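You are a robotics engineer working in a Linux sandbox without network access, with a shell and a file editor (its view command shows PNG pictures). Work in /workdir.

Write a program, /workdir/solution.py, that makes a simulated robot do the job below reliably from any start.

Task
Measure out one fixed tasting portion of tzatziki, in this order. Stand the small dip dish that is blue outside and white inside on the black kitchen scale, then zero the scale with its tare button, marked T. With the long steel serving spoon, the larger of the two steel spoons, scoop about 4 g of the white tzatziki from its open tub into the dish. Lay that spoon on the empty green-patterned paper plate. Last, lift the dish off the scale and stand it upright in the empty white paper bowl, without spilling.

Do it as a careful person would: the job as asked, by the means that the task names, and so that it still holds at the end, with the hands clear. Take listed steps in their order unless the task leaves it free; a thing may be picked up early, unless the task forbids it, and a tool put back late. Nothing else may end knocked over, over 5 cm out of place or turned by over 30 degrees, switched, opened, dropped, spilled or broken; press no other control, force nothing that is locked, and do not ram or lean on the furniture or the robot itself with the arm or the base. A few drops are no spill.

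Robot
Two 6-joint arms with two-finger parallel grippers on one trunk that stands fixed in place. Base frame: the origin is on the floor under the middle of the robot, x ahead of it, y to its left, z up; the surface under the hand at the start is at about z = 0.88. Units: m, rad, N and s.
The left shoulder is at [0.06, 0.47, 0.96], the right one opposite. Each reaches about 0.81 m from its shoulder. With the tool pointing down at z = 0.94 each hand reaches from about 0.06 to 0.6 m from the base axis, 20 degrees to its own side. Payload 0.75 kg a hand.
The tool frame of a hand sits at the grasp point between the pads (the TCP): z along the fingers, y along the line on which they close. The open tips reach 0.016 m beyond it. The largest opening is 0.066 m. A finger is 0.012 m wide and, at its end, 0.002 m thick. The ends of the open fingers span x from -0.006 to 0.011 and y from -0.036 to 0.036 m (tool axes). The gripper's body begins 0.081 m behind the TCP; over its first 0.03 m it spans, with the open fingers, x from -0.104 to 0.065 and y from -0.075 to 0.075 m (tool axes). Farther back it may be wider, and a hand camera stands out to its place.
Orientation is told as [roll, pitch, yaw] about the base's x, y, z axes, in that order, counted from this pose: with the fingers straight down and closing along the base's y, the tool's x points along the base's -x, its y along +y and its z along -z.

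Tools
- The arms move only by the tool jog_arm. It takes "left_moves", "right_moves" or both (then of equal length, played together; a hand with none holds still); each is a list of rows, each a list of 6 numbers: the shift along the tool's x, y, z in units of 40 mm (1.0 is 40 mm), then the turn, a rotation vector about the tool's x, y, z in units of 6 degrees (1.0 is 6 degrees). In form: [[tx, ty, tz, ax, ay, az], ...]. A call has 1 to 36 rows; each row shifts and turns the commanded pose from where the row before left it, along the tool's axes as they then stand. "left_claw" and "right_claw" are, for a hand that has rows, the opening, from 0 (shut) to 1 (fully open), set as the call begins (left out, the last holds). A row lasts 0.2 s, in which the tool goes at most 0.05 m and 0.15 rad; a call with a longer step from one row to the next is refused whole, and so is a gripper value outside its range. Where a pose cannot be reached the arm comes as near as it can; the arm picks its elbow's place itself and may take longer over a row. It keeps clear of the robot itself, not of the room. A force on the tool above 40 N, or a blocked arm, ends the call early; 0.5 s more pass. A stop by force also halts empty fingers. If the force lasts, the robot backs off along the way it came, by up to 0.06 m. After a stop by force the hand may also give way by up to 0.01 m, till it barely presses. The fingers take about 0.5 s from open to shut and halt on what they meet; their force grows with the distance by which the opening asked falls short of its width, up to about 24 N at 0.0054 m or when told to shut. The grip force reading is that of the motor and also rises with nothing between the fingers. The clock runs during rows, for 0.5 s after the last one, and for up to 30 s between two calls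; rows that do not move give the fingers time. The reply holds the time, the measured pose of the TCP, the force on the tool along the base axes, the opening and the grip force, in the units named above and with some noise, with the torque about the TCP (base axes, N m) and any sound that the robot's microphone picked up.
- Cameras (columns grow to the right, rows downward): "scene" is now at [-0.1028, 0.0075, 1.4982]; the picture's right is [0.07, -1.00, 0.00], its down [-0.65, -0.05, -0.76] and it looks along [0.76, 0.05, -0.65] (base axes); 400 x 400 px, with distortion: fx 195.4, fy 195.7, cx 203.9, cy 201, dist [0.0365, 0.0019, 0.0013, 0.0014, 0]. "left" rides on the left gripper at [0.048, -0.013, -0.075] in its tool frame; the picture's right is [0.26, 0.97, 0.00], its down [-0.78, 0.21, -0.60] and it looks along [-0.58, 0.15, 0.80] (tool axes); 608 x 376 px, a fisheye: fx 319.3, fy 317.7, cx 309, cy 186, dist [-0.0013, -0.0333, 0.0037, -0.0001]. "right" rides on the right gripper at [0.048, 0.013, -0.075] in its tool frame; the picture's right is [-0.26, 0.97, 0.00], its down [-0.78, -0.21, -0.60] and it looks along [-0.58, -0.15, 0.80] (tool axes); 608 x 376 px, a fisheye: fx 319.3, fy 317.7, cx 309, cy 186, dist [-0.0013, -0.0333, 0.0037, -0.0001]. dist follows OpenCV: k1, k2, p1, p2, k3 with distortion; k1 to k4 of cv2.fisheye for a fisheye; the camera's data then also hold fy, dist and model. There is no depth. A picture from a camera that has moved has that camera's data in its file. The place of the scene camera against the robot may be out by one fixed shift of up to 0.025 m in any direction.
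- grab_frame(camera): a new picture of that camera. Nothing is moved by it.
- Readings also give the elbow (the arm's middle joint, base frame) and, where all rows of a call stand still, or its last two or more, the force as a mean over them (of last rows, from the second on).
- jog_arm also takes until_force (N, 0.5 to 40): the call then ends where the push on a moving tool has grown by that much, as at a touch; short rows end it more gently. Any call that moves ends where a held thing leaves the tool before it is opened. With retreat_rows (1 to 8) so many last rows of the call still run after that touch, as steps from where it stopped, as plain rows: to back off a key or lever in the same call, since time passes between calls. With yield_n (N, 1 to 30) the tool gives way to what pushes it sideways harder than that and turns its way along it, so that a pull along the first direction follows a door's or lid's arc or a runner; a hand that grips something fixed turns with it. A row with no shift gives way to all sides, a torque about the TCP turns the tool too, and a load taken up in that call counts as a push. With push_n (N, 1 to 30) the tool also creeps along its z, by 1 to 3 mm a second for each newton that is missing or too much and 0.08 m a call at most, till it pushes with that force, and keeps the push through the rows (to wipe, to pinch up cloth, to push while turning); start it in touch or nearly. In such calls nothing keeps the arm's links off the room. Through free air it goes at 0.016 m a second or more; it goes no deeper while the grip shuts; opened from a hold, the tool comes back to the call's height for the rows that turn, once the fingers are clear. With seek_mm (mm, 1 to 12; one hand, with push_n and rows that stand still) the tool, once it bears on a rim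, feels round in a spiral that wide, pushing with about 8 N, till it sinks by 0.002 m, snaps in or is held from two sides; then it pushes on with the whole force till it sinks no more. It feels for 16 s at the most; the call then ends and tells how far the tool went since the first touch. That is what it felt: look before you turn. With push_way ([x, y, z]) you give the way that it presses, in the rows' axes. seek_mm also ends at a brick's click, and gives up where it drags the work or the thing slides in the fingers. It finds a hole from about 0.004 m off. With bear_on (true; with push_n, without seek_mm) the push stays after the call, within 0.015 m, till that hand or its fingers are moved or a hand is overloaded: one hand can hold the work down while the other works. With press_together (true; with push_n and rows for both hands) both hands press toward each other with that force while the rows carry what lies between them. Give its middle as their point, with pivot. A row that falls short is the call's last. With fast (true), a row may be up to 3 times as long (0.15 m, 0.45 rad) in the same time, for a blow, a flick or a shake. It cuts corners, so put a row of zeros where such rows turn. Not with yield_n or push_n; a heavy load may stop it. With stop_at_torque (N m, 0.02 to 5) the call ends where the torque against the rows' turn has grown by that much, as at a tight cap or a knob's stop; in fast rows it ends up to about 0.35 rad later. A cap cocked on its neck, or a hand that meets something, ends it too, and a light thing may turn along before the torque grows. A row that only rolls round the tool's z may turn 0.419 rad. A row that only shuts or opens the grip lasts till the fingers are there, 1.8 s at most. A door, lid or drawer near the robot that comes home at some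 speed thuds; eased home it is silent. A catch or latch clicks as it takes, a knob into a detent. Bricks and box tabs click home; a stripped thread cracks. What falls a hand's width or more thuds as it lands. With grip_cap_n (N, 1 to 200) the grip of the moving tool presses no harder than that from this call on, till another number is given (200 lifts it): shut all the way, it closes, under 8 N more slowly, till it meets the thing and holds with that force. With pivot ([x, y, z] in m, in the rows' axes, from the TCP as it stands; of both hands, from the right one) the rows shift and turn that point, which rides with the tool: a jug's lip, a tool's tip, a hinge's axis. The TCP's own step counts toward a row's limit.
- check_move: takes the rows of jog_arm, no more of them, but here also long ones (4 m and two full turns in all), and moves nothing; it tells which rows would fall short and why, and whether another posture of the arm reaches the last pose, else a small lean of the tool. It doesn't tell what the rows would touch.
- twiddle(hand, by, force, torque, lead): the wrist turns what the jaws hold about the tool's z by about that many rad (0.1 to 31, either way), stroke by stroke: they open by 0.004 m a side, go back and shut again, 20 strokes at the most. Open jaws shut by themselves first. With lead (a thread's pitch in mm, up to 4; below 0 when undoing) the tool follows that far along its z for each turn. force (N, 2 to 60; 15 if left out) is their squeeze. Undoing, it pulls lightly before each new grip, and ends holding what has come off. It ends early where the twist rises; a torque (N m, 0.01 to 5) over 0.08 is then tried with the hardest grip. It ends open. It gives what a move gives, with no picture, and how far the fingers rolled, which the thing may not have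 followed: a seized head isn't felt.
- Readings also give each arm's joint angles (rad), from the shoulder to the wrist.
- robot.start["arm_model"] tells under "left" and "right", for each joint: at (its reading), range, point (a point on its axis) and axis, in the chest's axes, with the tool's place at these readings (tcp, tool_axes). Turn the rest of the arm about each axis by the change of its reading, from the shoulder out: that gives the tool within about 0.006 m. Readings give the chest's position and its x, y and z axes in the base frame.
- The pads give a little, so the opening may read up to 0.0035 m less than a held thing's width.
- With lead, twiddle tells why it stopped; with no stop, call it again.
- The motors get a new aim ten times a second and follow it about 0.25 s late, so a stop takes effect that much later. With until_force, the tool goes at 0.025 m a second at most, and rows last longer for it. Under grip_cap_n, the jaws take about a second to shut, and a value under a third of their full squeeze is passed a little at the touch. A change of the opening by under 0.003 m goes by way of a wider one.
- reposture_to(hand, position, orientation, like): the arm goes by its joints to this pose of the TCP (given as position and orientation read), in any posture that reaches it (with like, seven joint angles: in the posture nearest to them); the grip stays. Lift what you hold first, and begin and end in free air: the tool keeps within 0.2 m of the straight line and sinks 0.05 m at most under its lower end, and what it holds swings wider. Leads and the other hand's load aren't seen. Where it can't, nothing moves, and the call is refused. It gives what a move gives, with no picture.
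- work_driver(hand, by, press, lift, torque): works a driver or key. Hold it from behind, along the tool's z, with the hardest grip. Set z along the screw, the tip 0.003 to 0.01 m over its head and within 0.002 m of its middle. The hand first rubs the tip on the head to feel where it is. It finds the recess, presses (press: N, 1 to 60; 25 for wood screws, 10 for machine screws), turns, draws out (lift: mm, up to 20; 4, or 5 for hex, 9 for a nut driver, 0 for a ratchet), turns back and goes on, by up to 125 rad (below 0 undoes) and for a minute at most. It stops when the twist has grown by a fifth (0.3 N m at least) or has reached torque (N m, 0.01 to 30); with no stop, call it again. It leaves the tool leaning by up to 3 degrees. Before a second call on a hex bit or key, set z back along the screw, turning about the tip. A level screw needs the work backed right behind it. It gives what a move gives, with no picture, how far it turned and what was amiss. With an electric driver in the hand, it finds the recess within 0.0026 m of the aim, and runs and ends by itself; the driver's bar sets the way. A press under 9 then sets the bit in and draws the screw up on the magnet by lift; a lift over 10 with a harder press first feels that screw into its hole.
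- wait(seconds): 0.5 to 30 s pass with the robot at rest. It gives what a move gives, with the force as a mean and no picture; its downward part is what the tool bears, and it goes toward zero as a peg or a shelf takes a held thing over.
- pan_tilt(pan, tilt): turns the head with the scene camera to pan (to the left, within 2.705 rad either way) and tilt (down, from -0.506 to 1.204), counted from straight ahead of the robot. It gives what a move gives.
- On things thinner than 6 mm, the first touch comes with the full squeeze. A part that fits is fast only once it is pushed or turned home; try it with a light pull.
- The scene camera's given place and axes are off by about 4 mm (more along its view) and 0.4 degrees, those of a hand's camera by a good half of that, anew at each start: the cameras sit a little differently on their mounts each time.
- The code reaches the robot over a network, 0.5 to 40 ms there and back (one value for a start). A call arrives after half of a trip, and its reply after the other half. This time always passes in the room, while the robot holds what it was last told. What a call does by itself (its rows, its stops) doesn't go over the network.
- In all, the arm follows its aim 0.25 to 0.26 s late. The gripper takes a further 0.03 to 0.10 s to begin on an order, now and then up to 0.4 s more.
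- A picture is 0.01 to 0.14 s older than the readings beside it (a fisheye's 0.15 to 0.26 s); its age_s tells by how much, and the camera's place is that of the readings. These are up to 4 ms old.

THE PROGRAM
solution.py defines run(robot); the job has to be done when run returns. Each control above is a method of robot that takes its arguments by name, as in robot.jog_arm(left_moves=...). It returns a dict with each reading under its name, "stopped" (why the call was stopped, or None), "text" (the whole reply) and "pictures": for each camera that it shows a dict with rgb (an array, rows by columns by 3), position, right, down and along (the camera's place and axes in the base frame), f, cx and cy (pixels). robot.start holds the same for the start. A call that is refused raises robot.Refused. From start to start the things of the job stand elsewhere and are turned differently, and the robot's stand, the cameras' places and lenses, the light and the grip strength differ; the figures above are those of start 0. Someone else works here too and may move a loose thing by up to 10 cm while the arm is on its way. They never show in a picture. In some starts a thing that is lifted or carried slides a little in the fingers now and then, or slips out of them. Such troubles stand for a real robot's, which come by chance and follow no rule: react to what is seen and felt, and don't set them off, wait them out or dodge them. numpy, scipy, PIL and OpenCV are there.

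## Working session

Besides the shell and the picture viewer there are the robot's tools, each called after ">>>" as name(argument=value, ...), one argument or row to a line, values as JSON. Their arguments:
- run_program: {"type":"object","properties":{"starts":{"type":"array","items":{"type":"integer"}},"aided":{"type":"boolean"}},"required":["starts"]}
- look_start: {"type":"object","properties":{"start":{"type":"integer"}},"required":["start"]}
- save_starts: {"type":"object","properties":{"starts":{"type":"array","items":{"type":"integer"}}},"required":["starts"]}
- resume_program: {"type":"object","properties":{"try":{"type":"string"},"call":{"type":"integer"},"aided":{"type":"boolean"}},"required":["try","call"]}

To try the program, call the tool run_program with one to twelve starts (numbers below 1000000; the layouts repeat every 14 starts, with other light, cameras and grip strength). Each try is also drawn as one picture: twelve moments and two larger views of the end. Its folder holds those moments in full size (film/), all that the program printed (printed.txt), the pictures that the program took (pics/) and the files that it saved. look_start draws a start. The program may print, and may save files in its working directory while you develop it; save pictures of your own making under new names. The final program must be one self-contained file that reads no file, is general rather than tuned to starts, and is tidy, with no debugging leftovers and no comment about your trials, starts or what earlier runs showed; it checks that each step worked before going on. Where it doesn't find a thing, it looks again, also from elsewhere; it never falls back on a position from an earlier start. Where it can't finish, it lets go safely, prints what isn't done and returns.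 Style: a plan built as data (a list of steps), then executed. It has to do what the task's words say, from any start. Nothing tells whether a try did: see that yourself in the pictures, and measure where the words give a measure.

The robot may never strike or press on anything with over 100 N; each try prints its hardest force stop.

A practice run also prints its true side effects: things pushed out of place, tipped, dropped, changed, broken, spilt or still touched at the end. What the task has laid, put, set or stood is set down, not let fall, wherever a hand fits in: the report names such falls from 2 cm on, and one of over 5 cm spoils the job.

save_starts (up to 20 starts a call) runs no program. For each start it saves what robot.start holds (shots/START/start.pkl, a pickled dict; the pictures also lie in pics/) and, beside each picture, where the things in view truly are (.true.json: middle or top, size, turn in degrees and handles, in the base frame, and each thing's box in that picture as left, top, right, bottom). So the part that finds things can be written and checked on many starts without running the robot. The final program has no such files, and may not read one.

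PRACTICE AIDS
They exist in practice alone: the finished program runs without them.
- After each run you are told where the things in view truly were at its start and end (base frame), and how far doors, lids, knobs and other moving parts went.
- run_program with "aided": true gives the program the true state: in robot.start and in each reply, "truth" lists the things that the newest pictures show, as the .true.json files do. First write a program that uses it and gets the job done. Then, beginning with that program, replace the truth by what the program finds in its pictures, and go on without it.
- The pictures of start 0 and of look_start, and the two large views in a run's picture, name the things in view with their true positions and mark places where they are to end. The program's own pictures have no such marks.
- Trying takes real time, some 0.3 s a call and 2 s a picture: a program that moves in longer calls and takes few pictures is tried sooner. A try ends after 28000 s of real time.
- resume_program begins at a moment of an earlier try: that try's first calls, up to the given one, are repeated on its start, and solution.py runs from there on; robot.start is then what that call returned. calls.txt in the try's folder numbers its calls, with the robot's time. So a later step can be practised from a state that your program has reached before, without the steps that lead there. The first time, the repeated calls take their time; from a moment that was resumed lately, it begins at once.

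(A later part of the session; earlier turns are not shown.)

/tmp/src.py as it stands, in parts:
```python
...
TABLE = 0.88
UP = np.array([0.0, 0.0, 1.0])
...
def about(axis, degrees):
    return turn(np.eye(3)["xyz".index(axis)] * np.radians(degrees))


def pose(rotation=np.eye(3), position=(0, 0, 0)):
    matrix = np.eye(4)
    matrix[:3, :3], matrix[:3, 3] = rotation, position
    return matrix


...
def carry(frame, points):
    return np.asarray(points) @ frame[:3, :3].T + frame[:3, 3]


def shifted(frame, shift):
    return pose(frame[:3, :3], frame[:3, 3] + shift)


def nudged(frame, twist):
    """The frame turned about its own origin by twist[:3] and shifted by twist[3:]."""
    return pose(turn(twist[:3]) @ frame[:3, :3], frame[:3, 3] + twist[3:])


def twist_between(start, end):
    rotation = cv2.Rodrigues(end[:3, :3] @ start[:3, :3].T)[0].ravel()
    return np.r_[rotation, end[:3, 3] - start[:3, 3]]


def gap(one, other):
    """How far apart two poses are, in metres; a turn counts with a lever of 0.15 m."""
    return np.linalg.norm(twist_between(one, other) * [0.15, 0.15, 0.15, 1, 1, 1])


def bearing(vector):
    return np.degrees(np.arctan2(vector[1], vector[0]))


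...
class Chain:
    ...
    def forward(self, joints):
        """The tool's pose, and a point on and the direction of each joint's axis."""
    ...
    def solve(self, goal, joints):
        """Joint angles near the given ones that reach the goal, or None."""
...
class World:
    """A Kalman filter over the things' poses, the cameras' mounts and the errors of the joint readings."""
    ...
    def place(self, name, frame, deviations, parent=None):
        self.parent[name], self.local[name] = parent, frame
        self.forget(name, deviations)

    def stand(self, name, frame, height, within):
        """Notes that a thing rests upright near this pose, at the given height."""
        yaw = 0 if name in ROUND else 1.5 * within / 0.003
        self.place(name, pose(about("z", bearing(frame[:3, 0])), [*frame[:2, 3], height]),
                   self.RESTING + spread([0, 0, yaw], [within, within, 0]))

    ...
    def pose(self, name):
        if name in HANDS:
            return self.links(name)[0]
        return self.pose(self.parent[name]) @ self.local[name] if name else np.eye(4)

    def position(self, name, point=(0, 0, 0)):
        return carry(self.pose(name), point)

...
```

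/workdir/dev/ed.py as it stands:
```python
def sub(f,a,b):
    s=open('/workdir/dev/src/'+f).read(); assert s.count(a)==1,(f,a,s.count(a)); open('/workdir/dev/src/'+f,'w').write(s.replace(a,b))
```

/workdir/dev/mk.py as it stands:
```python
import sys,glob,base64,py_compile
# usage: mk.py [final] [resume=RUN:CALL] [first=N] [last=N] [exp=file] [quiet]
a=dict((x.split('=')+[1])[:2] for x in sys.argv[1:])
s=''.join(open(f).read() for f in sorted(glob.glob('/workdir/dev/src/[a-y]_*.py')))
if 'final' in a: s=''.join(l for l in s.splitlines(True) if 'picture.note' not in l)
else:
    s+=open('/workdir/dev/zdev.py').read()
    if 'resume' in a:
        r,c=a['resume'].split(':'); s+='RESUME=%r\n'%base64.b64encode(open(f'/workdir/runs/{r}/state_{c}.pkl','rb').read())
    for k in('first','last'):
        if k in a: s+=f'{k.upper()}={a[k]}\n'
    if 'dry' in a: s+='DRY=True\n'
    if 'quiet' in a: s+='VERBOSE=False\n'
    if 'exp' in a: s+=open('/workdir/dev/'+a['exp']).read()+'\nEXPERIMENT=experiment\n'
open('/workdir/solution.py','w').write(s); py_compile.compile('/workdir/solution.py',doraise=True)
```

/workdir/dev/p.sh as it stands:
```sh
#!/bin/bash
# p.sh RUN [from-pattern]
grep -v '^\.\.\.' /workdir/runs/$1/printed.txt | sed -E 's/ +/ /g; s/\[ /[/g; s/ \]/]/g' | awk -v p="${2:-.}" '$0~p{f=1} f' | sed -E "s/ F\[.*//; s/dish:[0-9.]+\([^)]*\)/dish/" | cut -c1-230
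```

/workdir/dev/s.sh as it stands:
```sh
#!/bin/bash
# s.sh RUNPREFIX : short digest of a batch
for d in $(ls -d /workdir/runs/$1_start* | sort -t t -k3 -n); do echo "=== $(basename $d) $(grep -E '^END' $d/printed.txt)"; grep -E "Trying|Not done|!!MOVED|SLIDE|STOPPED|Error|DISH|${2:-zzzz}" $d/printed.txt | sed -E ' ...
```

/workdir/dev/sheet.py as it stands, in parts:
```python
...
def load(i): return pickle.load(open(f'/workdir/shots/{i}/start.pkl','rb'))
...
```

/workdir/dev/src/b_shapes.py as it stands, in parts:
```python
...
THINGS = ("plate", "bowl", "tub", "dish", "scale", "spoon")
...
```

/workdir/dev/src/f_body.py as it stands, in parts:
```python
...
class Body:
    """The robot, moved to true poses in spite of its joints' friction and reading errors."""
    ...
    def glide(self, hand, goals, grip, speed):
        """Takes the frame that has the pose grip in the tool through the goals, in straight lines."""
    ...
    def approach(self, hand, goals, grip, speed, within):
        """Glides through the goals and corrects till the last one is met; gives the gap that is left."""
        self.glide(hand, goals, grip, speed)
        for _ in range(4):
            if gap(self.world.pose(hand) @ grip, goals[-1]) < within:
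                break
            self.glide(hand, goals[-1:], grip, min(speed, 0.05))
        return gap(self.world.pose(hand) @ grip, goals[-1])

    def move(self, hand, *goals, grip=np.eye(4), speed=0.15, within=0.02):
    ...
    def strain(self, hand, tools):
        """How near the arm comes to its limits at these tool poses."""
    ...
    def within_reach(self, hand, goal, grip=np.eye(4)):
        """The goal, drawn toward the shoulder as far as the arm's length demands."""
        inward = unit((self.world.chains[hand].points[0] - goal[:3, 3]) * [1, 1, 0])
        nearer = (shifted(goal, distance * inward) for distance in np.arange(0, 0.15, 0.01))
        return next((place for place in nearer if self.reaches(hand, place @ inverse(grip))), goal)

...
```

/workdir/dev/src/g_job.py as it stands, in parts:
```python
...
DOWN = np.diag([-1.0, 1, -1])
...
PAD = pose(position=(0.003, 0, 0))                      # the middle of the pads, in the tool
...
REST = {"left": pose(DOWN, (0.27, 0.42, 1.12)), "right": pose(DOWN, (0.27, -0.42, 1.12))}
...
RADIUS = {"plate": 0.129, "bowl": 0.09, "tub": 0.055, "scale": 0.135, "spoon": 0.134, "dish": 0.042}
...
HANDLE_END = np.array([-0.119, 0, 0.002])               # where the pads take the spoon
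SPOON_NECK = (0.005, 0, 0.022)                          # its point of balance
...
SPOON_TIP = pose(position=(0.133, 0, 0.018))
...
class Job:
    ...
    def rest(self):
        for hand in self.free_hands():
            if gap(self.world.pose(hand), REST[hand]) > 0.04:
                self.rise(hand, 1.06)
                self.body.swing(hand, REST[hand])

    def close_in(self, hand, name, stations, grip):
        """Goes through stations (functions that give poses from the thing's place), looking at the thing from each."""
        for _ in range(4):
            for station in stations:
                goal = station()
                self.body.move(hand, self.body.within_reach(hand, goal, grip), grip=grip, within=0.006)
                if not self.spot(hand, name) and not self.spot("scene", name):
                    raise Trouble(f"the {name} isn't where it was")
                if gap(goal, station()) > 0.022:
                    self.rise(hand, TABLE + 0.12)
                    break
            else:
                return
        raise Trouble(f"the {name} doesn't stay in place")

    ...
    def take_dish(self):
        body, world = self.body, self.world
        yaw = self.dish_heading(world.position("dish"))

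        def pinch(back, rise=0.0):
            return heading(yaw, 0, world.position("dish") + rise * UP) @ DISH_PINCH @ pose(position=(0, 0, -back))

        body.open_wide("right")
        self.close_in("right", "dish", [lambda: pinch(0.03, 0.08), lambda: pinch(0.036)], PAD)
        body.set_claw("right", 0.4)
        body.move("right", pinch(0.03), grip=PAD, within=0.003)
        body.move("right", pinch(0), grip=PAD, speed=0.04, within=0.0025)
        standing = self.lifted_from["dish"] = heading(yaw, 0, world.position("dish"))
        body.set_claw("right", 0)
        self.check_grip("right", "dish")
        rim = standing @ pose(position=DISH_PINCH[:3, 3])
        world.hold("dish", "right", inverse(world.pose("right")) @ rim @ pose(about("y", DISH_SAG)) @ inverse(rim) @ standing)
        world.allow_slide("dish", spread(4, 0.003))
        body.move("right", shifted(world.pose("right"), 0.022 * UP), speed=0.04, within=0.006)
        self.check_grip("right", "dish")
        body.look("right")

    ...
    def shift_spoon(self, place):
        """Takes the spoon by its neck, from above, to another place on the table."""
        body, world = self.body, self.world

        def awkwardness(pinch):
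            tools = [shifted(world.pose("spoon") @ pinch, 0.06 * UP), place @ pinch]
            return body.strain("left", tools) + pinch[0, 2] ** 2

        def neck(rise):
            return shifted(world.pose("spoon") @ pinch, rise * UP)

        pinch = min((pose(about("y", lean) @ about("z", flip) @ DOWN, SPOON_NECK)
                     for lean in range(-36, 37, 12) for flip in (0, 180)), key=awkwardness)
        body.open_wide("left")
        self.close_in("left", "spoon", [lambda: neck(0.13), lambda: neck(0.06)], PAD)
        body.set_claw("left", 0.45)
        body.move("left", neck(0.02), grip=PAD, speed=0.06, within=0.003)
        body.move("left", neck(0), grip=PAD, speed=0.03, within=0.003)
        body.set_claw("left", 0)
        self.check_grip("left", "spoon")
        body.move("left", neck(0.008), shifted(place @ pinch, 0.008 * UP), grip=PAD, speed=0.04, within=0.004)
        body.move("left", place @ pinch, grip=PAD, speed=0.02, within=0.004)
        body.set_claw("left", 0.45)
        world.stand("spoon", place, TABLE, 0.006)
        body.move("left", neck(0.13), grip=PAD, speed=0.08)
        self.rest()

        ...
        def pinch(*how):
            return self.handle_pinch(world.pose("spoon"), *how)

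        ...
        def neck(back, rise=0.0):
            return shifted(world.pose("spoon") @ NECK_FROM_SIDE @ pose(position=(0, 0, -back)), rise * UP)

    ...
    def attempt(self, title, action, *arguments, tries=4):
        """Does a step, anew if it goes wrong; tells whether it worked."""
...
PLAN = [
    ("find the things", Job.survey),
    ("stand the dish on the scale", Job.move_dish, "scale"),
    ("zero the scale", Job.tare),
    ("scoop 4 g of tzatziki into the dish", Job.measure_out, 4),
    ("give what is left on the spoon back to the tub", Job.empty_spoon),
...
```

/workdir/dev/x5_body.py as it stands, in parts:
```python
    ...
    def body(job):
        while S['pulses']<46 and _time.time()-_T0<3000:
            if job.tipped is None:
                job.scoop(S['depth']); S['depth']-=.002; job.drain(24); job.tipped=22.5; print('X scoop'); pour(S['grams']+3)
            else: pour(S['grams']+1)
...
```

```bash
cd /workdir/dev; ./s.sh 065 "^X |SEARCH.*False" | grep -v -E "paper plate|SLIDE" | cut -c1-170; ./p.sh 065_start150 "X place" | head -50 | cut -c1-190
```

```text
=== 065_start112 END real 297
X place [77.9 2.1] 11.552453893126856
 !!MOVED serving spoon [365. 133. 890.] [75. 2. 1.] 11.0
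 !!MOVED serving spoon [440. 135. 891.] [-84. -5. -1.] 0.0
X take True
X lay True
=== 065_start113 END real 332
X place [50.8 78.1] -12.397440054489467
 !!MOVED serving spoon [315. 133. 890.] [48. 83. 1.] -13.0
 !!MOVED serving spoon [363. 216. 891.] [-53. -4. -1.] 0.0
X take True
X lay True
=== 065_start114 END real 318
X place [63. 52.7] 1.9649419044093719
 !!MOVED serving spoon [315. 83. 890.] [59. 61. 1.] 2.0
 !!MOVED serving spoon [374. 144. 891.] [26. -11. 0.] 1.0
 STOPPED 39 stopped in row 1 (left hand): the force on the tool passed its limit at 49 N (the readings are from after the stop); the commanded pose is now the measured on
Trying to take: the left arm didn't finish its move (stopped in row 1 (left hand): the force on the tool passed its limit at 49 N (the readings are from after the stop); 
 !!MOVED serving spoon [400. 133. 891.] [20. -2. 0.] -2.0
 !!MOVED serving spoon [420. 131. 891.] [-113. 1. -1.] 0.0
X take True
X lay True
=== 065_start115 END real 296
X place [68.9 20.3] 6.2118387743580845
 !!MOVED serving spoon [315. 183. 890.] [66. 21. 1.] 7.0
 !!MOVED serving spoon [381. 204. 891.] [-78. -9. -1.] 0.0
X take True
X lay True
=== 065_start118 END real 346
X place [53. -62.1] 17.537582903713073
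 SEARCH left spoon False
Trying to setup: the spoon isn't in the fingers.
Trying to setup: the left arm can't reach there.
 !!MOVED serving spoon [315. 83. 890.] [38. -49. 1.] -1.0
 !!MOVED serving spoon [353. 34. 891.] [-45. -4. -1.] -1.0
X take True
X lay True
=== 065_start119 END real 389
X place [79.3 28.9] 6.222207058863552
 !!MOVED serving spoon [315. 83. 890.] [28. 41. 1.] 6.0
 !!MOVED serving spoon [343. 124. 891.] [13. 14. 0.] 10.0
 !!MOVED serving spoon [356. 138. 891.] [37. -28. 0.] 10.0
 !!MOVED serving spoon [393. 110. 891.] [-85. -5. -1.] 2.0
X take True
X lay True
=== 065_start120 END real 279
X place [34.1 27.7] -9.323886036487549
 !!MOVED serving spoon [315. 83. 890.] [34. 30. 1.] -10.0
 !!MOVED serving spoon [349. 113. 891.] [-39. -5. -1.] 0.0
X take True
X lay True
=== 065_start121 END real 256
X place [52.1 -9.8] -7.5898024517552365
 !!MOVED tzatziki tub [592. 86. 914.] [11. -4. 0.] -34.0
 !!MOVED serving spoon [365. 133. 890.] [60. -11. 1.] -7.0
 !!MOVED serving spoon [425. 122. 891.] [-67. 3. -1.] 0.0
X take True
X lay True
=== 065_start122 END real 182
X place [68.9 20.3] 6.2118387743580845
Trying to setup: the left arm can't reach there.
Trying to setup: the left arm can't reach there.
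X take True
X lay True
=== 065_start123 END real 320
X place [46.9 -10.6] 5.898142984737387
 !!MOVED serving spoon [315. 33. 890.] [47. -20. 1.] 6.0
 !!MOVED serving spoon [362. 13. 891.] [-55. 3. -1.] -1.0
X take True
X lay True
=== 065_start136 END real 365
X place [52.1 0.1] 12.081535517675851
 SEARCH left spoon False
 !!MOVED serving spoon [465. 83. 890.] [52. 1. 1.] 12.0
 SEARCH scene spoon False
 SEARCH scene spoon False
 !!MOVED serving spoon [517. 84. 891.] [-59. 17. -1.] 0.0
X take True
X lay True
=== 065_start150 END real 214
X place [66.5 16.6] -1.1623281071098432
 SEARCH left spoon False
 !!MOVED serving spoon [465. 83. 890.] [69. 18. 1.] -2.0
 SEARCH scene spoon False
Trying to take: the left arm can't reach there.
Trying to take: the left arm can't reach there.
Trying to take: the left arm can't reach there.
Trying to take: the left arm can't reach there.
X take False
Trying to lay: the left arm can't reach there.
Trying to lay: the left arm can't reach there.
Trying to lay: the left arm can't reach there.
Trying to lay: the left arm can't reach there.
X lay False
X place [66.5 16.6] -1.1623281071098432
## checkpoint shift_spoon call 6 t 6.6 real 36
 m c9 left n3 to[469.7 81.5 1032.] miss[-0.1 1.1 1.][-0.1 0.4 -0.] w66.0
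 L3 c10 t15 left plate:1.00 tub:0.97 scale:0.80
 SEARCH left spoon False
 L4 c11 t15 scene plate:0.91 bowl:1.00 tub:1.00 dish scale:0.83 spoon:0.74(tip[2.8 -0.1 0.8] yaw0.3 pitch-0.1/0)
 m c12 left n1 to[469. 78. 962.] miss[-1.2 -0.3 5.5][-0. -0.5 -0.3] w66.0
 L5 c13 t21 left plate:1.00 tub:0.89 [scale 0.3] spoon:0.86(tip[0.7 0.2 0.7] yaw0.3 pitch-0.1/0)
 m c15 left n1 to[467. 79.5 921.9] miss[-0.4 -1.5 1.6][0.1 -0.1 -0.] w29.9
 m c16 left n1 to[467. 79.5 901.9] miss[-0.3 1.6 0.1][0.2 -0.2 0.4] w29.9
 m c19 left n2 to[536.2 98. 910.] miss[0.5 -1.2 1.][0.2 0. 0.2] w8.2
 m c20 left n1 to[536.2 98. 902.] miss[0.2 -0.1 1.][0.2 0.2 -0.] w8.2
 m c22 left n1 to[536.2 98. 1032.] miss[-1.6 -0. -7.1][0.2 0.8 0.1] w30.3
 m c23 left n1 to[537.1 97.9 1060.] miss[-1. 0.5 9.7][-0.6 -0.5 -0.2] w30.3
 m c24 left n1 to[270. 420. 1120.] miss[-0.3 3.5 2.5][-0.5 -0.8 0.5] w30.3
## checkpoint take_spoon call 24 t 41.6 real 127
 !!MOVED serving spoon [465. 83. 890.] [69. 18. 1.] -2.0
 L6 c25 t42 scene plate:1.00 bowl:1.00 tub:1.00 dish scale:0.81 [spoon 1.0](tip[-65.4 -10.4 -0.3] yaw2.4 pitch-0.0/0)
 SEARCH scene spoon False
 L7 c26 t42 scene plate:1.00 bowl:1.00 tub:1.00 dish scale:0.81 [spoon 1.0](tip[-65.3 -10. -0.3] yaw2.4 pitch-0.0/0)
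 SEARCH scene spoon (array([531.3, 94.9, 880.]), array([66.5, 13.4, -0.]))
 L8 c27 t42 scene plate:1.00 bowl:1.00 tub:1.00 dish scale:0.81 spoon:0.60(tip[1.1 2.4 -0.3] yaw1.9 pitch-0.0/0)
## checkpoint shift_spoon call 27 t 41.6 real 142
Trying to take: the left arm can't reach there.
## checkpoint take_spoon call 29 t 47.1 real 149
 L9 c30 t47 scene plate:1.00 bowl:1.00 tub:1.00 dish scale:0.83 spoon:0.60(tip[1.2 2.6 -0.2] yaw1.9 pitch-0.0/0)
 L10 c31 t47 scene plate:1.00 bowl:1.00 tub:1.00 dish scale:0.82 spoon:0.59(tip[1.4 2.5 -0.2] yaw1.9 pitch-0.0/0)
## checkpoint shift_spoon call 31 t 47.1 real 153
Trying to take: the left arm can't reach there.
## checkpoint take_spoon call 32 t 48.9 real 157
 L11 c33 t49 scene plate:1.00 bowl:1.00 tub:1.00 dish scale:0.83 spoon:0.62(tip[1.5 2.6 -0.2] yaw1.9 pitch-0.0/0)
 L12 c34 t49 scene plate:1.00 bowl:1.00 tub:1.00 dish scale:0.81 spoon:0.62(tip[1.6 2.6 -0.2] yaw1.9 pitch-0.0/0)
## checkpoint shift_spoon call 34 t 48.9 real 162
Trying to take: the left arm can't reach there.
## checkpoint take_spoon call 35 t 50.7 real 164
 L13 c36 t51 scene plate:1.00 bowl:1.00 tub:1.00 dish scale:0.82 spoon:0.61(tip[1.7 2.7 -0.1] yaw1.9 pitch-0.0/0)
 L14 c37 t51 scene plate:1.00 bowl:1.00 tub:1.00 dish scale:0.82 spoon:0.58(tip[1.7 2.7 -0.1] yaw1.9 pitch-0.0/0)
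## checkpoint shift_spoon call 37 t 50.7 real 167
Trying to take: the left arm can't reach there.
X take False
## checkpoint lay_spoon call 38 t 52.5 real 171
 L15 c39 t52 scene plate:1.00 bowl:1.00 tub:1.00 dish scale:0.82 spoon:0.65(tip[1.9 2.8 -0.1] yaw1.9 pitch-0.0/0)
 L16 c40 t52 scene plate:1.00 bowl:1.00 tub:1.00 dish scale:0.81 spoon:0.60(tip[1.9 2.8 -0.] yaw1.9 pitch-0.1/0)
## checkpoint take_spoon call 40 t 52.5 real 175
 L17 c41 t52 scene plate:1.00 bowl:1.00 tub:1.00 dish scale:0.80 spoon:0.60(tip[1.9 2.9 -0.] yaw2.0 pitch-0.1/0)
 L18 c42 t52 scene plate:1.00 bowl:1.00 tub:1.00 dish scale:0.84 spoon:0.60(tip[1.9 2.9 -0.] yaw1.9 pitch-0.1/0)
## checkpoint shift_spoon call 42 t 52.5 real 178
Trying to lay: the left arm can't reach there.
## checkpoint lay_spoon call 43 t 54.6 real 181
 L19 c44 t55 scene plate:1.00 bowl:1.00 tub:1.00 dish scale:0.83 spoon:0.59(tip[2.1 2.8 0.] yaw1.9 pitch-0.1/0)
```

```bash
cd /workdir/dev; f(){ ./p.sh $1 "$2" | sed -E 's/(plate|bowl|tub|scale):[0-9.]+ ?//g; s/\[(plate|bowl|tub|scale|dish) [0-9.]+\](\([^)]*\))? ?//g; s/dish ?//' | head -$3 | cut -c1-150; echo; }; f 065_start114 "checkpoint take_spoon" 26; f 065_start118 "X place" 22; f 065_start122 "X place" 9; f 065_start119 "X place" 24;  f 065_start136 "checkpoint take_spoon" 24
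```

```text
## checkpoint take_spoon call 22 t 34.8 real 96
 !!MOVED serving spoon [315. 83. 890.] [59. 61. 1.] 2.0
 L5 c23 t35 scene [spoon 1.0](tip[-62.4 -60.8 -0.5] yaw-2.6 pitch-0.0/0)
 SEARCH scene spoon (array([375.7, 140.1, 880.]), array([66.6, 52.3, -0.]))
 L6 c24 t35 scene spoon:0.60(tip[4.3 1. -0.4] yaw1.4 pitch-0.0/0)
## checkpoint shift_spoon call 24 t 34.8 real 101
 m c27 left n2 to[381.2 140.5 1032.] miss[-0.6 -2.6 -1.9][-0.2 0.2 0.4] w66.0
 L7 c28 t40 left spoon:0.86(tip[4.6 0.8 -1.] yaw1.2 pitch0.1/0)
 m c29 left n1 to[381.3 140.6 961.7] miss[-0.5 -2.6 4.1][-0. -0.2 -0.3] w66.0
 !!MOVED serving spoon [374. 144. 891.] [26. -11. 0.] 1.0
 L8 c30 t42 left spoon:0.78(tip[-22.6 14.1 3.4] yaw2.2 pitch0.2/2)
 m c33 left n2 to[380.3 140.7 921.5] miss[-1.3 0.1 -2.3][0.1 0.3 -0.1] w30.0
 m c38 left n5 to[380.3 140.7 901.5] miss[0.6 -1.9 7.8][-0.9 -0.7 0.2] w30.4
 STOPPED 39 stopped in row 1 (left hand): the force on the tool passed its limit at 49 N (the readings are from after the stop); the commanded pose is
 FELL aim [380.2 156.3 862.3] miss [-6.1 -4. -0.4 5.4 -19.9 46.] q [46.6 24.3 85.4 -2.2 68.6 44.2] aimed [45.9 29.1 87.1 -3.6 69.3 44.5] time: 52.5 | 
Trying to take: the left arm didn't finish its move (stopped in row 1 (left hand): the force on the tool passed its limit at 49 N (the readings are fr
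 m c42 left n1 to[382.4 137.5 960.3] miss[-1.2 1.2 -5.5][0.4 0.5 -0.2] w26.0
 m c43 left n1 to[381.1 138.7 1060.] miss[-0.6 1.1 3.3][-0.1 0. -0.2] w26.0
 m c44 left n1 to[270. 420. 1120.] miss[0.4 2.4 1.1][-0.6 -0.8 0.3] w26.0
## checkpoint take_spoon call 44 t 61.7 real 159
 !!MOVED serving spoon [400. 133. 891.] [20. -2. 0.] -2.0
 L9 c45 t62 scene [spoon 1.0](tip[-42.4 23.1 -1.2] yaw5.2 pitch0.2/0)
 SEARCH scene spoon (array([421. , 128.4, 880.]), array([45.8, -12.1, 0.5]))
 L10 c46 t62 scene spoon:0.70(tip[3.8 0.8 -0.4] yaw0.7 pitch0.0/0)
## checkpoint shift_spoon call 46 t 61.7 real 162
 m c49 left n2 to[426.4 128.4 1032.] miss[0.1 -2.1 -3.3][0.1 0.3 -0.1] w66.0

X place [53. -62.1] 17.537582903713073
## checkpoint shift_spoon call 6 t 6.8 real 34
 m c8 left n2 to[321. 83.3 1031.9] miss[-0.5 -2.3 0.5][-0.6 -0.2 -0.3] w66.0
 L3 c9 t15 left 
 SEARCH left spoon False
 L4 c10 t15 scene spoon:0.62(tip[-2.4 -0.6 0.7] yaw0.1 pitch-0.1/0)
 m c11 left n1 to[320.1 84.1 961.8] miss[0.9 2.8 2.6][0.1 -0.3 0.] w66.0
 L5 c12 t20 left spoon:0.84(tip[-2.1 -1.3 0.6] yaw-0.1 pitch-0.1/0)
 m c14 left n1 to[320.6 83.6 921.8] miss[1.7 0. 1.9][-0.2 -0.3 0.2] w30.0
 m c15 left n1 to[320.6 83.6 901.8] miss[-0.5 0.2 -0.4][0.1 0. 0.2] w30.0
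Trying to setup: the spoon isn't in the fingers.
 m c19 left n1 to[293. 83. 942.4] miss[0.7 2.8 -2.2][0.5 0.4 0.1] w25.9
 m c20 left n1 to[293.7 85.8 1060.] miss[-1.7 1.6 -0.6][0.1 -0.1 -0.1] w25.9
 m c21 left n1 to[270. 420. 1120.] miss[0.4 -0.2 1.3][-1.4 -0.3 -0.4] w25.9
## checkpoint shift_spoon call 21 t 36.7 real 105
Trying to setup: the left arm can't reach there.
## checkpoint take_spoon call 23 t 40.6 real 114
 !!MOVED serving spoon [315. 83. 890.] [38. -49. 1.] -1.0
 L6 c24 t41 scene [spoon 1.0](tip[-39.5 50.1 -0.3] yaw1.0 pitch-0.0/0)
 SEARCH scene spoon (array([355.7, 31.8, 880.]), array([39.7, -51.5, -0.]))
 L7 c25 t41 scene spoon:0.83(tip[0. 1. -0.3] yaw2.0 pitch-0.0/0)
## checkpoint shift_spoon call 25 t 40.6 real 119

X place [68.9 20.3] 6.2118387743580845
## checkpoint shift_spoon call 5 t 5.5 real 25
Trying to setup: the left arm can't reach there.
## checkpoint shift_spoon call 6 t 9.0 real 27
Trying to setup: the left arm can't reach there.
## checkpoint take_spoon call 7 t 10.6 real 30
 L3 c8 t11 scene :1.00 spoon:0.72
 L4 c9 t11 scene :1.00 spoon:0.75
 m c12 left n3 to[411.7 73.7 1050.] miss[-0.1 -0.7 -1.][0.1 0.2 -0.3] w66.0

X place [79.3 28.9] 6.222207058863552
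## checkpoint shift_spoon call 5 t 5.4 real 36
 m c7 left n2 to[313.3 77.7 1031.9] miss[-1.2 -0.6 -1.9][0.5 0.4 0.1] w66.0
 L3 c8 t14 left spoon:0.89(tip[1.9 -0.8 0.1] yaw-0.4 pitch-0.0/0)
 m c9 left n1 to[313.6 80.4 961.7] miss[0.6 -0.7 3.1][-0.5 -0.4 0.1] w66.0
 !!MOVED serving spoon [315. 83. 890.] [28. 41. 1.] 6.0
 L4 c10 t15 left [spoon 0.6](tip[-24. -55.5 26.9] yaw-6.4 pitch-0.0/12)
 SEARCH left spoon (array([326.3, 96.6, 879.9]), array([17.6, 16.2, 0.3]))
 m c11 left n1 to[316.6 79.1 1000.] miss[-1.4 -1.2 -4.1][0.6 0.4 -0.2] w66.0
 m c12 left n1 to[331.4 96.6 1031.9] miss[0.9 1.3 0.4][-0. 0.2 0.3] w66.0
 !!MOVED serving spoon [343. 124. 891.] [13. 14. 0.] 10.0
 L5 c13 t21 left [spoon 0.6](tip[-15.5 -62.3 38.4] yaw-10.4 pitch0.0/17)
 SEARCH left spoon (array([346.6, 132.7, 879.9]), array([20. , 36.1, 0.]))
 m c14 left n1 to[351.6 133.5 1031.9] miss[0.6 0.2 1.3][-0.2 -0.2 -0.1] w66.0
 L6 c15 t26 left spoon:0.73(tip[5.2 -3.4 38.1] yaw-1.0 pitch0.1/17)
 m c16 left n1 to[354.4 134.2 961.8] miss[-0.7 0.5 2.7][-0.4 -0.4 0.1] w66.0
 L7 c17 t27 left spoon:0.71(tip[5.8 -3.6 38.] yaw-1.1 pitch0.1/17)
 m c19 left n1 to[355.1 134.4 921.8] miss[0.7 -0.7 2.][0.1 -0.1 -0.] w30.0
 m c20 left n1 to[355.1 134.4 901.8] miss[0.8 -0.8 -0.1][0.1 -0.1 -0.] w30.0
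 m c23 left n2 to[392.6 107.1 910.] miss[0.8 1. -2.7][0.3 -0. 0.1] w8.2
 m c24 left n1 to[392.6 107.1 902.] miss[-0.1 -1.7 3.][-0.3 -0.2 0.1] w8.2
 m c26 left n1 to[392.6 107.1 1032.] miss[1. 0.1 2.3][-0.1 -0.1 0.1] w30.0
 m c27 left n1 to[396.6 107.5 1060.] miss[-0.7 0.8 0.3][-0. 0. -0.1] w30.0
 m c28 left n1 to[270. 420. 1120.] miss[-2.4 2.5 -1.8][-0.8 -0.5 0.3] w30.0

## checkpoint take_spoon call 23 t 40.8 real 114
 !!MOVED serving spoon [465. 83. 890.] [52. 1. 1.] 12.0
 L6 c24 t41 scene [spoon 1.0](tip[-51.6 -27.6 -0.3] yaw-11.4 pitch-0.0/0)
 SEARCH scene spoon False
 L7 c25 t41 scene [spoon 1.0](tip[-51.5 -27.2 -0.3] yaw-11.4 pitch-0.0/0)
 SEARCH scene spoon False
 m c27 left n1 to[294.4 83.3 1120.] miss[-3.5 -7.4 -7.6][1.1 -0.8 0.2] w65.9
 L8 c28 t47 left [spoon 1.0](tip[-51.7 -26.9 -0.3] yaw-11.4 pitch-0.0/0)
 SEARCH left spoon (array([519.3, 82.8, 880.]), array([54.9, -0.5, 0.]))
 m c29 left n1 to[270. 420. 1120.] miss[-3.9 0.1 0.9][-1.3 -0.5 0.] w65.9
 L9 c30 t53 scene spoon:0.63(tip[0. 0.7 -0.3] yaw0.8 pitch0.0/0)
## checkpoint shift_spoon call 30 t 52.6 real 151
 m c33 left n3 to[516.6 90.3 1032.] miss[0.1 -0.4 -5.3][0.5 0.5 0.1] w65.9
 L10 c34 t63 left spoon:0.91(tip[-1.5 0.3 -0.] yaw0.7 pitch0.0/0)
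 m c36 left n2 to[523.3 83.1 962.3] miss[-0.8 -1.2 -1.][0.2 0.2 -0.2] w65.9
 L11 c37 t66 left spoon:0.93(tip[-1.7 0.2 -0.] yaw0.7 pitch0.0/0)
 m c39 left n1 to[522.9 83. 922.3] miss[-1.1 -0.4 1.2][-0.1 0.1 -0.] w30.0
 m c40 left n1 to[522.9 83. 902.3] miss[0.5 1.2 -0.6][-0.2 -0. -0.1] w30.0
 m c43 left n2 to[463. 100. 910.] miss[-1.1 -0.7 1.][-0.2 0.1 -0.3] w8.2
 m c45 left n2 to[463. 100. 902.] miss[0.5 -0.3 -0.8][0.1 -0.2 0.] w8.2
 m c47 left n1 to[463. 100. 1032.] miss[-0.7 0.1 -3.7][0.1 0.5 -0.1] w30.0
 m c48 left n1 to[459.9 100.1 1060.] miss[0.8 1.2 0.7][0.4 -0.1 0.2] w30.0
 m c50 left n2 to[270. 420. 1120.] miss[-1.3 3.2 2.4][-1. -1.1 0.3] w30.0
 m c53 left n2 to[408. 100. 1050.] miss[0.5 -1.2 -3.8][0.1 0. 0.2] w65.9
```

```bash
cd /workdir/dev; cat > e1.py <<'E'
from ed import sub
sub('g_job.py','''            return body.strain("left", tools) + pinch[0, 2] ** 2''','''            return body.strain("left", tools) + np.sum(twist_between(pose(DOWN), pinch)[:3] ** 2)''')
sub('g_job.py','''                if gap(goal, station()) > 0.022:''','''                if gap(goal, station()) > (0.008 if station is stations[-1] else 0.022):''')
sub('g_job.py','''[lambda: pinch(0.03, 0.08), lambda: pinch(0.036)], PAD)''','''[lambda: pinch(0.03, 0.08), lambda: pinch(0.04), lambda: pinch(0.034)], PAD)''')
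sub('g_job.py','''[lambda: neck(0.13), lambda: neck(0.06)], PAD)''','''[lambda: neck(0.13), lambda: neck(0.06), lambda: neck(0.045)], PAD)''')
sub('f_body.py','''        """Glides through the goals and corrects till the last one is met; gives the gap that is left."""
        self.glide(hand, goals, grip, speed)
        for _ in range(4):
            if gap(self.world.pose(hand) @ grip, goals[-1]) < within:
                break
            self.glide(hand, goals[-1:], grip, min(speed, 0.05))
        return gap(self.world.pose(hand) @ grip, goals[-1])
''','''        """Glides through the goals and corrects till the last one is met or the way is blocked; gives the gap left."""
        gaps = [np.inf]
        while len(gaps) < 6:
            self.glide(hand, goals, grip, speed)
            gaps.append(gap(self.world.pose(hand) @ grip, goals[-1]))
            if gaps[-1] < within or gaps[-1] > max(0.005, 0.85 * gaps[-2]):
                break
            goals, speed = goals[-1:], min(speed, 0.05)
        return gaps[-1]
''')
E
python3 e1.py
cat >> zdev.py <<'E'
_ap=Body.approach
def approach(self,hand,goals,grip,speed,within):
    c=self.robot.calls; r=_ap(self,hand,goals,grip,speed,within)
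    if r>max(within,.005): print('  BLOCKED',hand,'c',self.robot.calls,'n',self.robot.calls-c,'gap %.1f within %.1f'%(r*1e3,within*1e3),goals[-1][:3,3]*1000)
    return r
Body.approach=approach
E
cat > y6.py <<'E'
from off import *
class R: pass
r=R(); r.start=load(10); b=Body.__new__(Body); b.world=w=World(r.start)
ch=w.chains['left']; w.joints['left']=ch.solve(REST['left'],ch.home); q0=w.joints['left'].copy()
def path(goals,q):
    here=ch.forward(q)[0]; worst=0
    for g in goals:
        tw=twist_between(here,g)
        for i in range(1,21):
            n=ch.solve(nudged(here,tw*i/20),q)
            if n is None or abs(n-q).max()>.6: return 'FAIL'
            q=n
        here=g; p=ch.forward(q)[1]; worst=max(worst,np.linalg.norm(p[4]-p[1]))
    return '%.3f'%worst
for x,y in((.465,.083),(.53,.1),(.565,.083),(.54,.02),(.49,-.01),(.54,.15),(.33,-.06),(.4,-.02)):
  out=[]
  for yaw in(-25,0,25):
    S=pose(about('z',yaw),(x,y,TABLE)); place=pose(position=(.456 if x>.45 else .306,max(y,.06),TABLE))
    c=[(b.strain('left',[shifted(S@p,.06*UP),place@p])+np.sum(twist_between(pose(DOWN),p)[:3]**2),l,f,p) for l in range(-36,37,12) for f in(0,180) for p in [pose(about('y',l)@about('z',f)@DOWN,SPOON_NECK)]]
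    k,l,f,p=min(c,key=lambda t:t[0])
    out.append('%5.1f lean %d flip %d %s'%(k,l,f,path([b.within_reach('left',shifted(S@p,h*UP)) for h in(.13,.06,.045)]+[S@p,place@p],q0)))
  print(x,y,out)
E
python3 y6.py
```

```text
0.465 0.083 ['  0.2 lean -24 flip 0 0.551', '  0.3 lean -24 flip 0 0.568', '  1.4 lean -36 flip 0 0.579']
0.53 0.1 ['  0.4 lean -36 flip 0 0.542', '  0.6 lean -36 flip 0 0.565', '  4.4 lean -36 flip 0 0.580']
0.565 0.083 ['  1.2 lean -36 flip 0 0.577', '  3.6 lean -36 flip 0 0.581', '  inf lean -36 flip 0 0.602']
0.54 0.02 ['  3.8 lean -36 flip 0 0.581', ' 10.6 lean -36 flip 0 0.590', '  inf lean -36 flip 0 FAIL']
0.49 -0.01 ['  2.6 lean -36 flip 0 0.582', '  8.2 lean -36 flip 0 0.585', '  inf lean -36 flip 0 FAIL']
0.54 0.15 ['  0.2 lean -24 flip 0 0.563', '  0.4 lean -36 flip 0 0.541', '  1.2 lean -36 flip 0 0.577']
0.33 -0.06 ['  0.5 lean -36 flip 0 0.562', '  3.9 lean -36 flip 0 0.582', '  inf lean -36 flip 0 FAIL']
0.4 -0.02 ['  0.4 lean -36 flip 0 0.554', '  2.3 lean -36 flip 0 0.580', '  inf lean -36 flip 0 0.597']
```

```bash
cd /workdir/dev; cat > x6.py <<'E'
def experiment(job):
    w,b=job.world,job.body; rng=np.random.default_rng(int(abs(np.sum(b.robot.start['pictures']['scene']['position']))*1e4))
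    job.attempt(*PLAN[0]); job.attempt(*PLAN[1]); home=w.pose('spoon')
    for _ in range(200):
        d=rng.uniform([.03,-.08],[.1,.08]); place=pose(about('z',rng.uniform(-17,12)),home[:3,3]+[*d,0]); place[2,3]=TABLE
        line=carry(place,np.linspace(HANDLE_END,SPOON_TIP[:3,3],20))[:,:2]
        if np.linalg.norm(d)<.1 and min(np.linalg.norm(line-w.position(n)[:2],axis=1).min()-RADIUS[n]*(.8 if n=='scale' else 1) for n in THINGS if n!='spoon')>.036: break
    print('X place',d*1000,bearing(place[:3,0]))
    job.rest(); job.attempt('setup',Job.shift_spoon,place,tries=2); w.stand('spoon',home,TABLE,.003)
    print('X take',job.attempt('take',Job.take_spoon))
    print('X lay',job.attempt('lay',Job.lay_spoon))
    print('X bowl',job.attempt(*PLAN[6])); job.attempt(*PLAN[7])
E
python3 mk.py exp=x6.py
```

```text
(no output)
```

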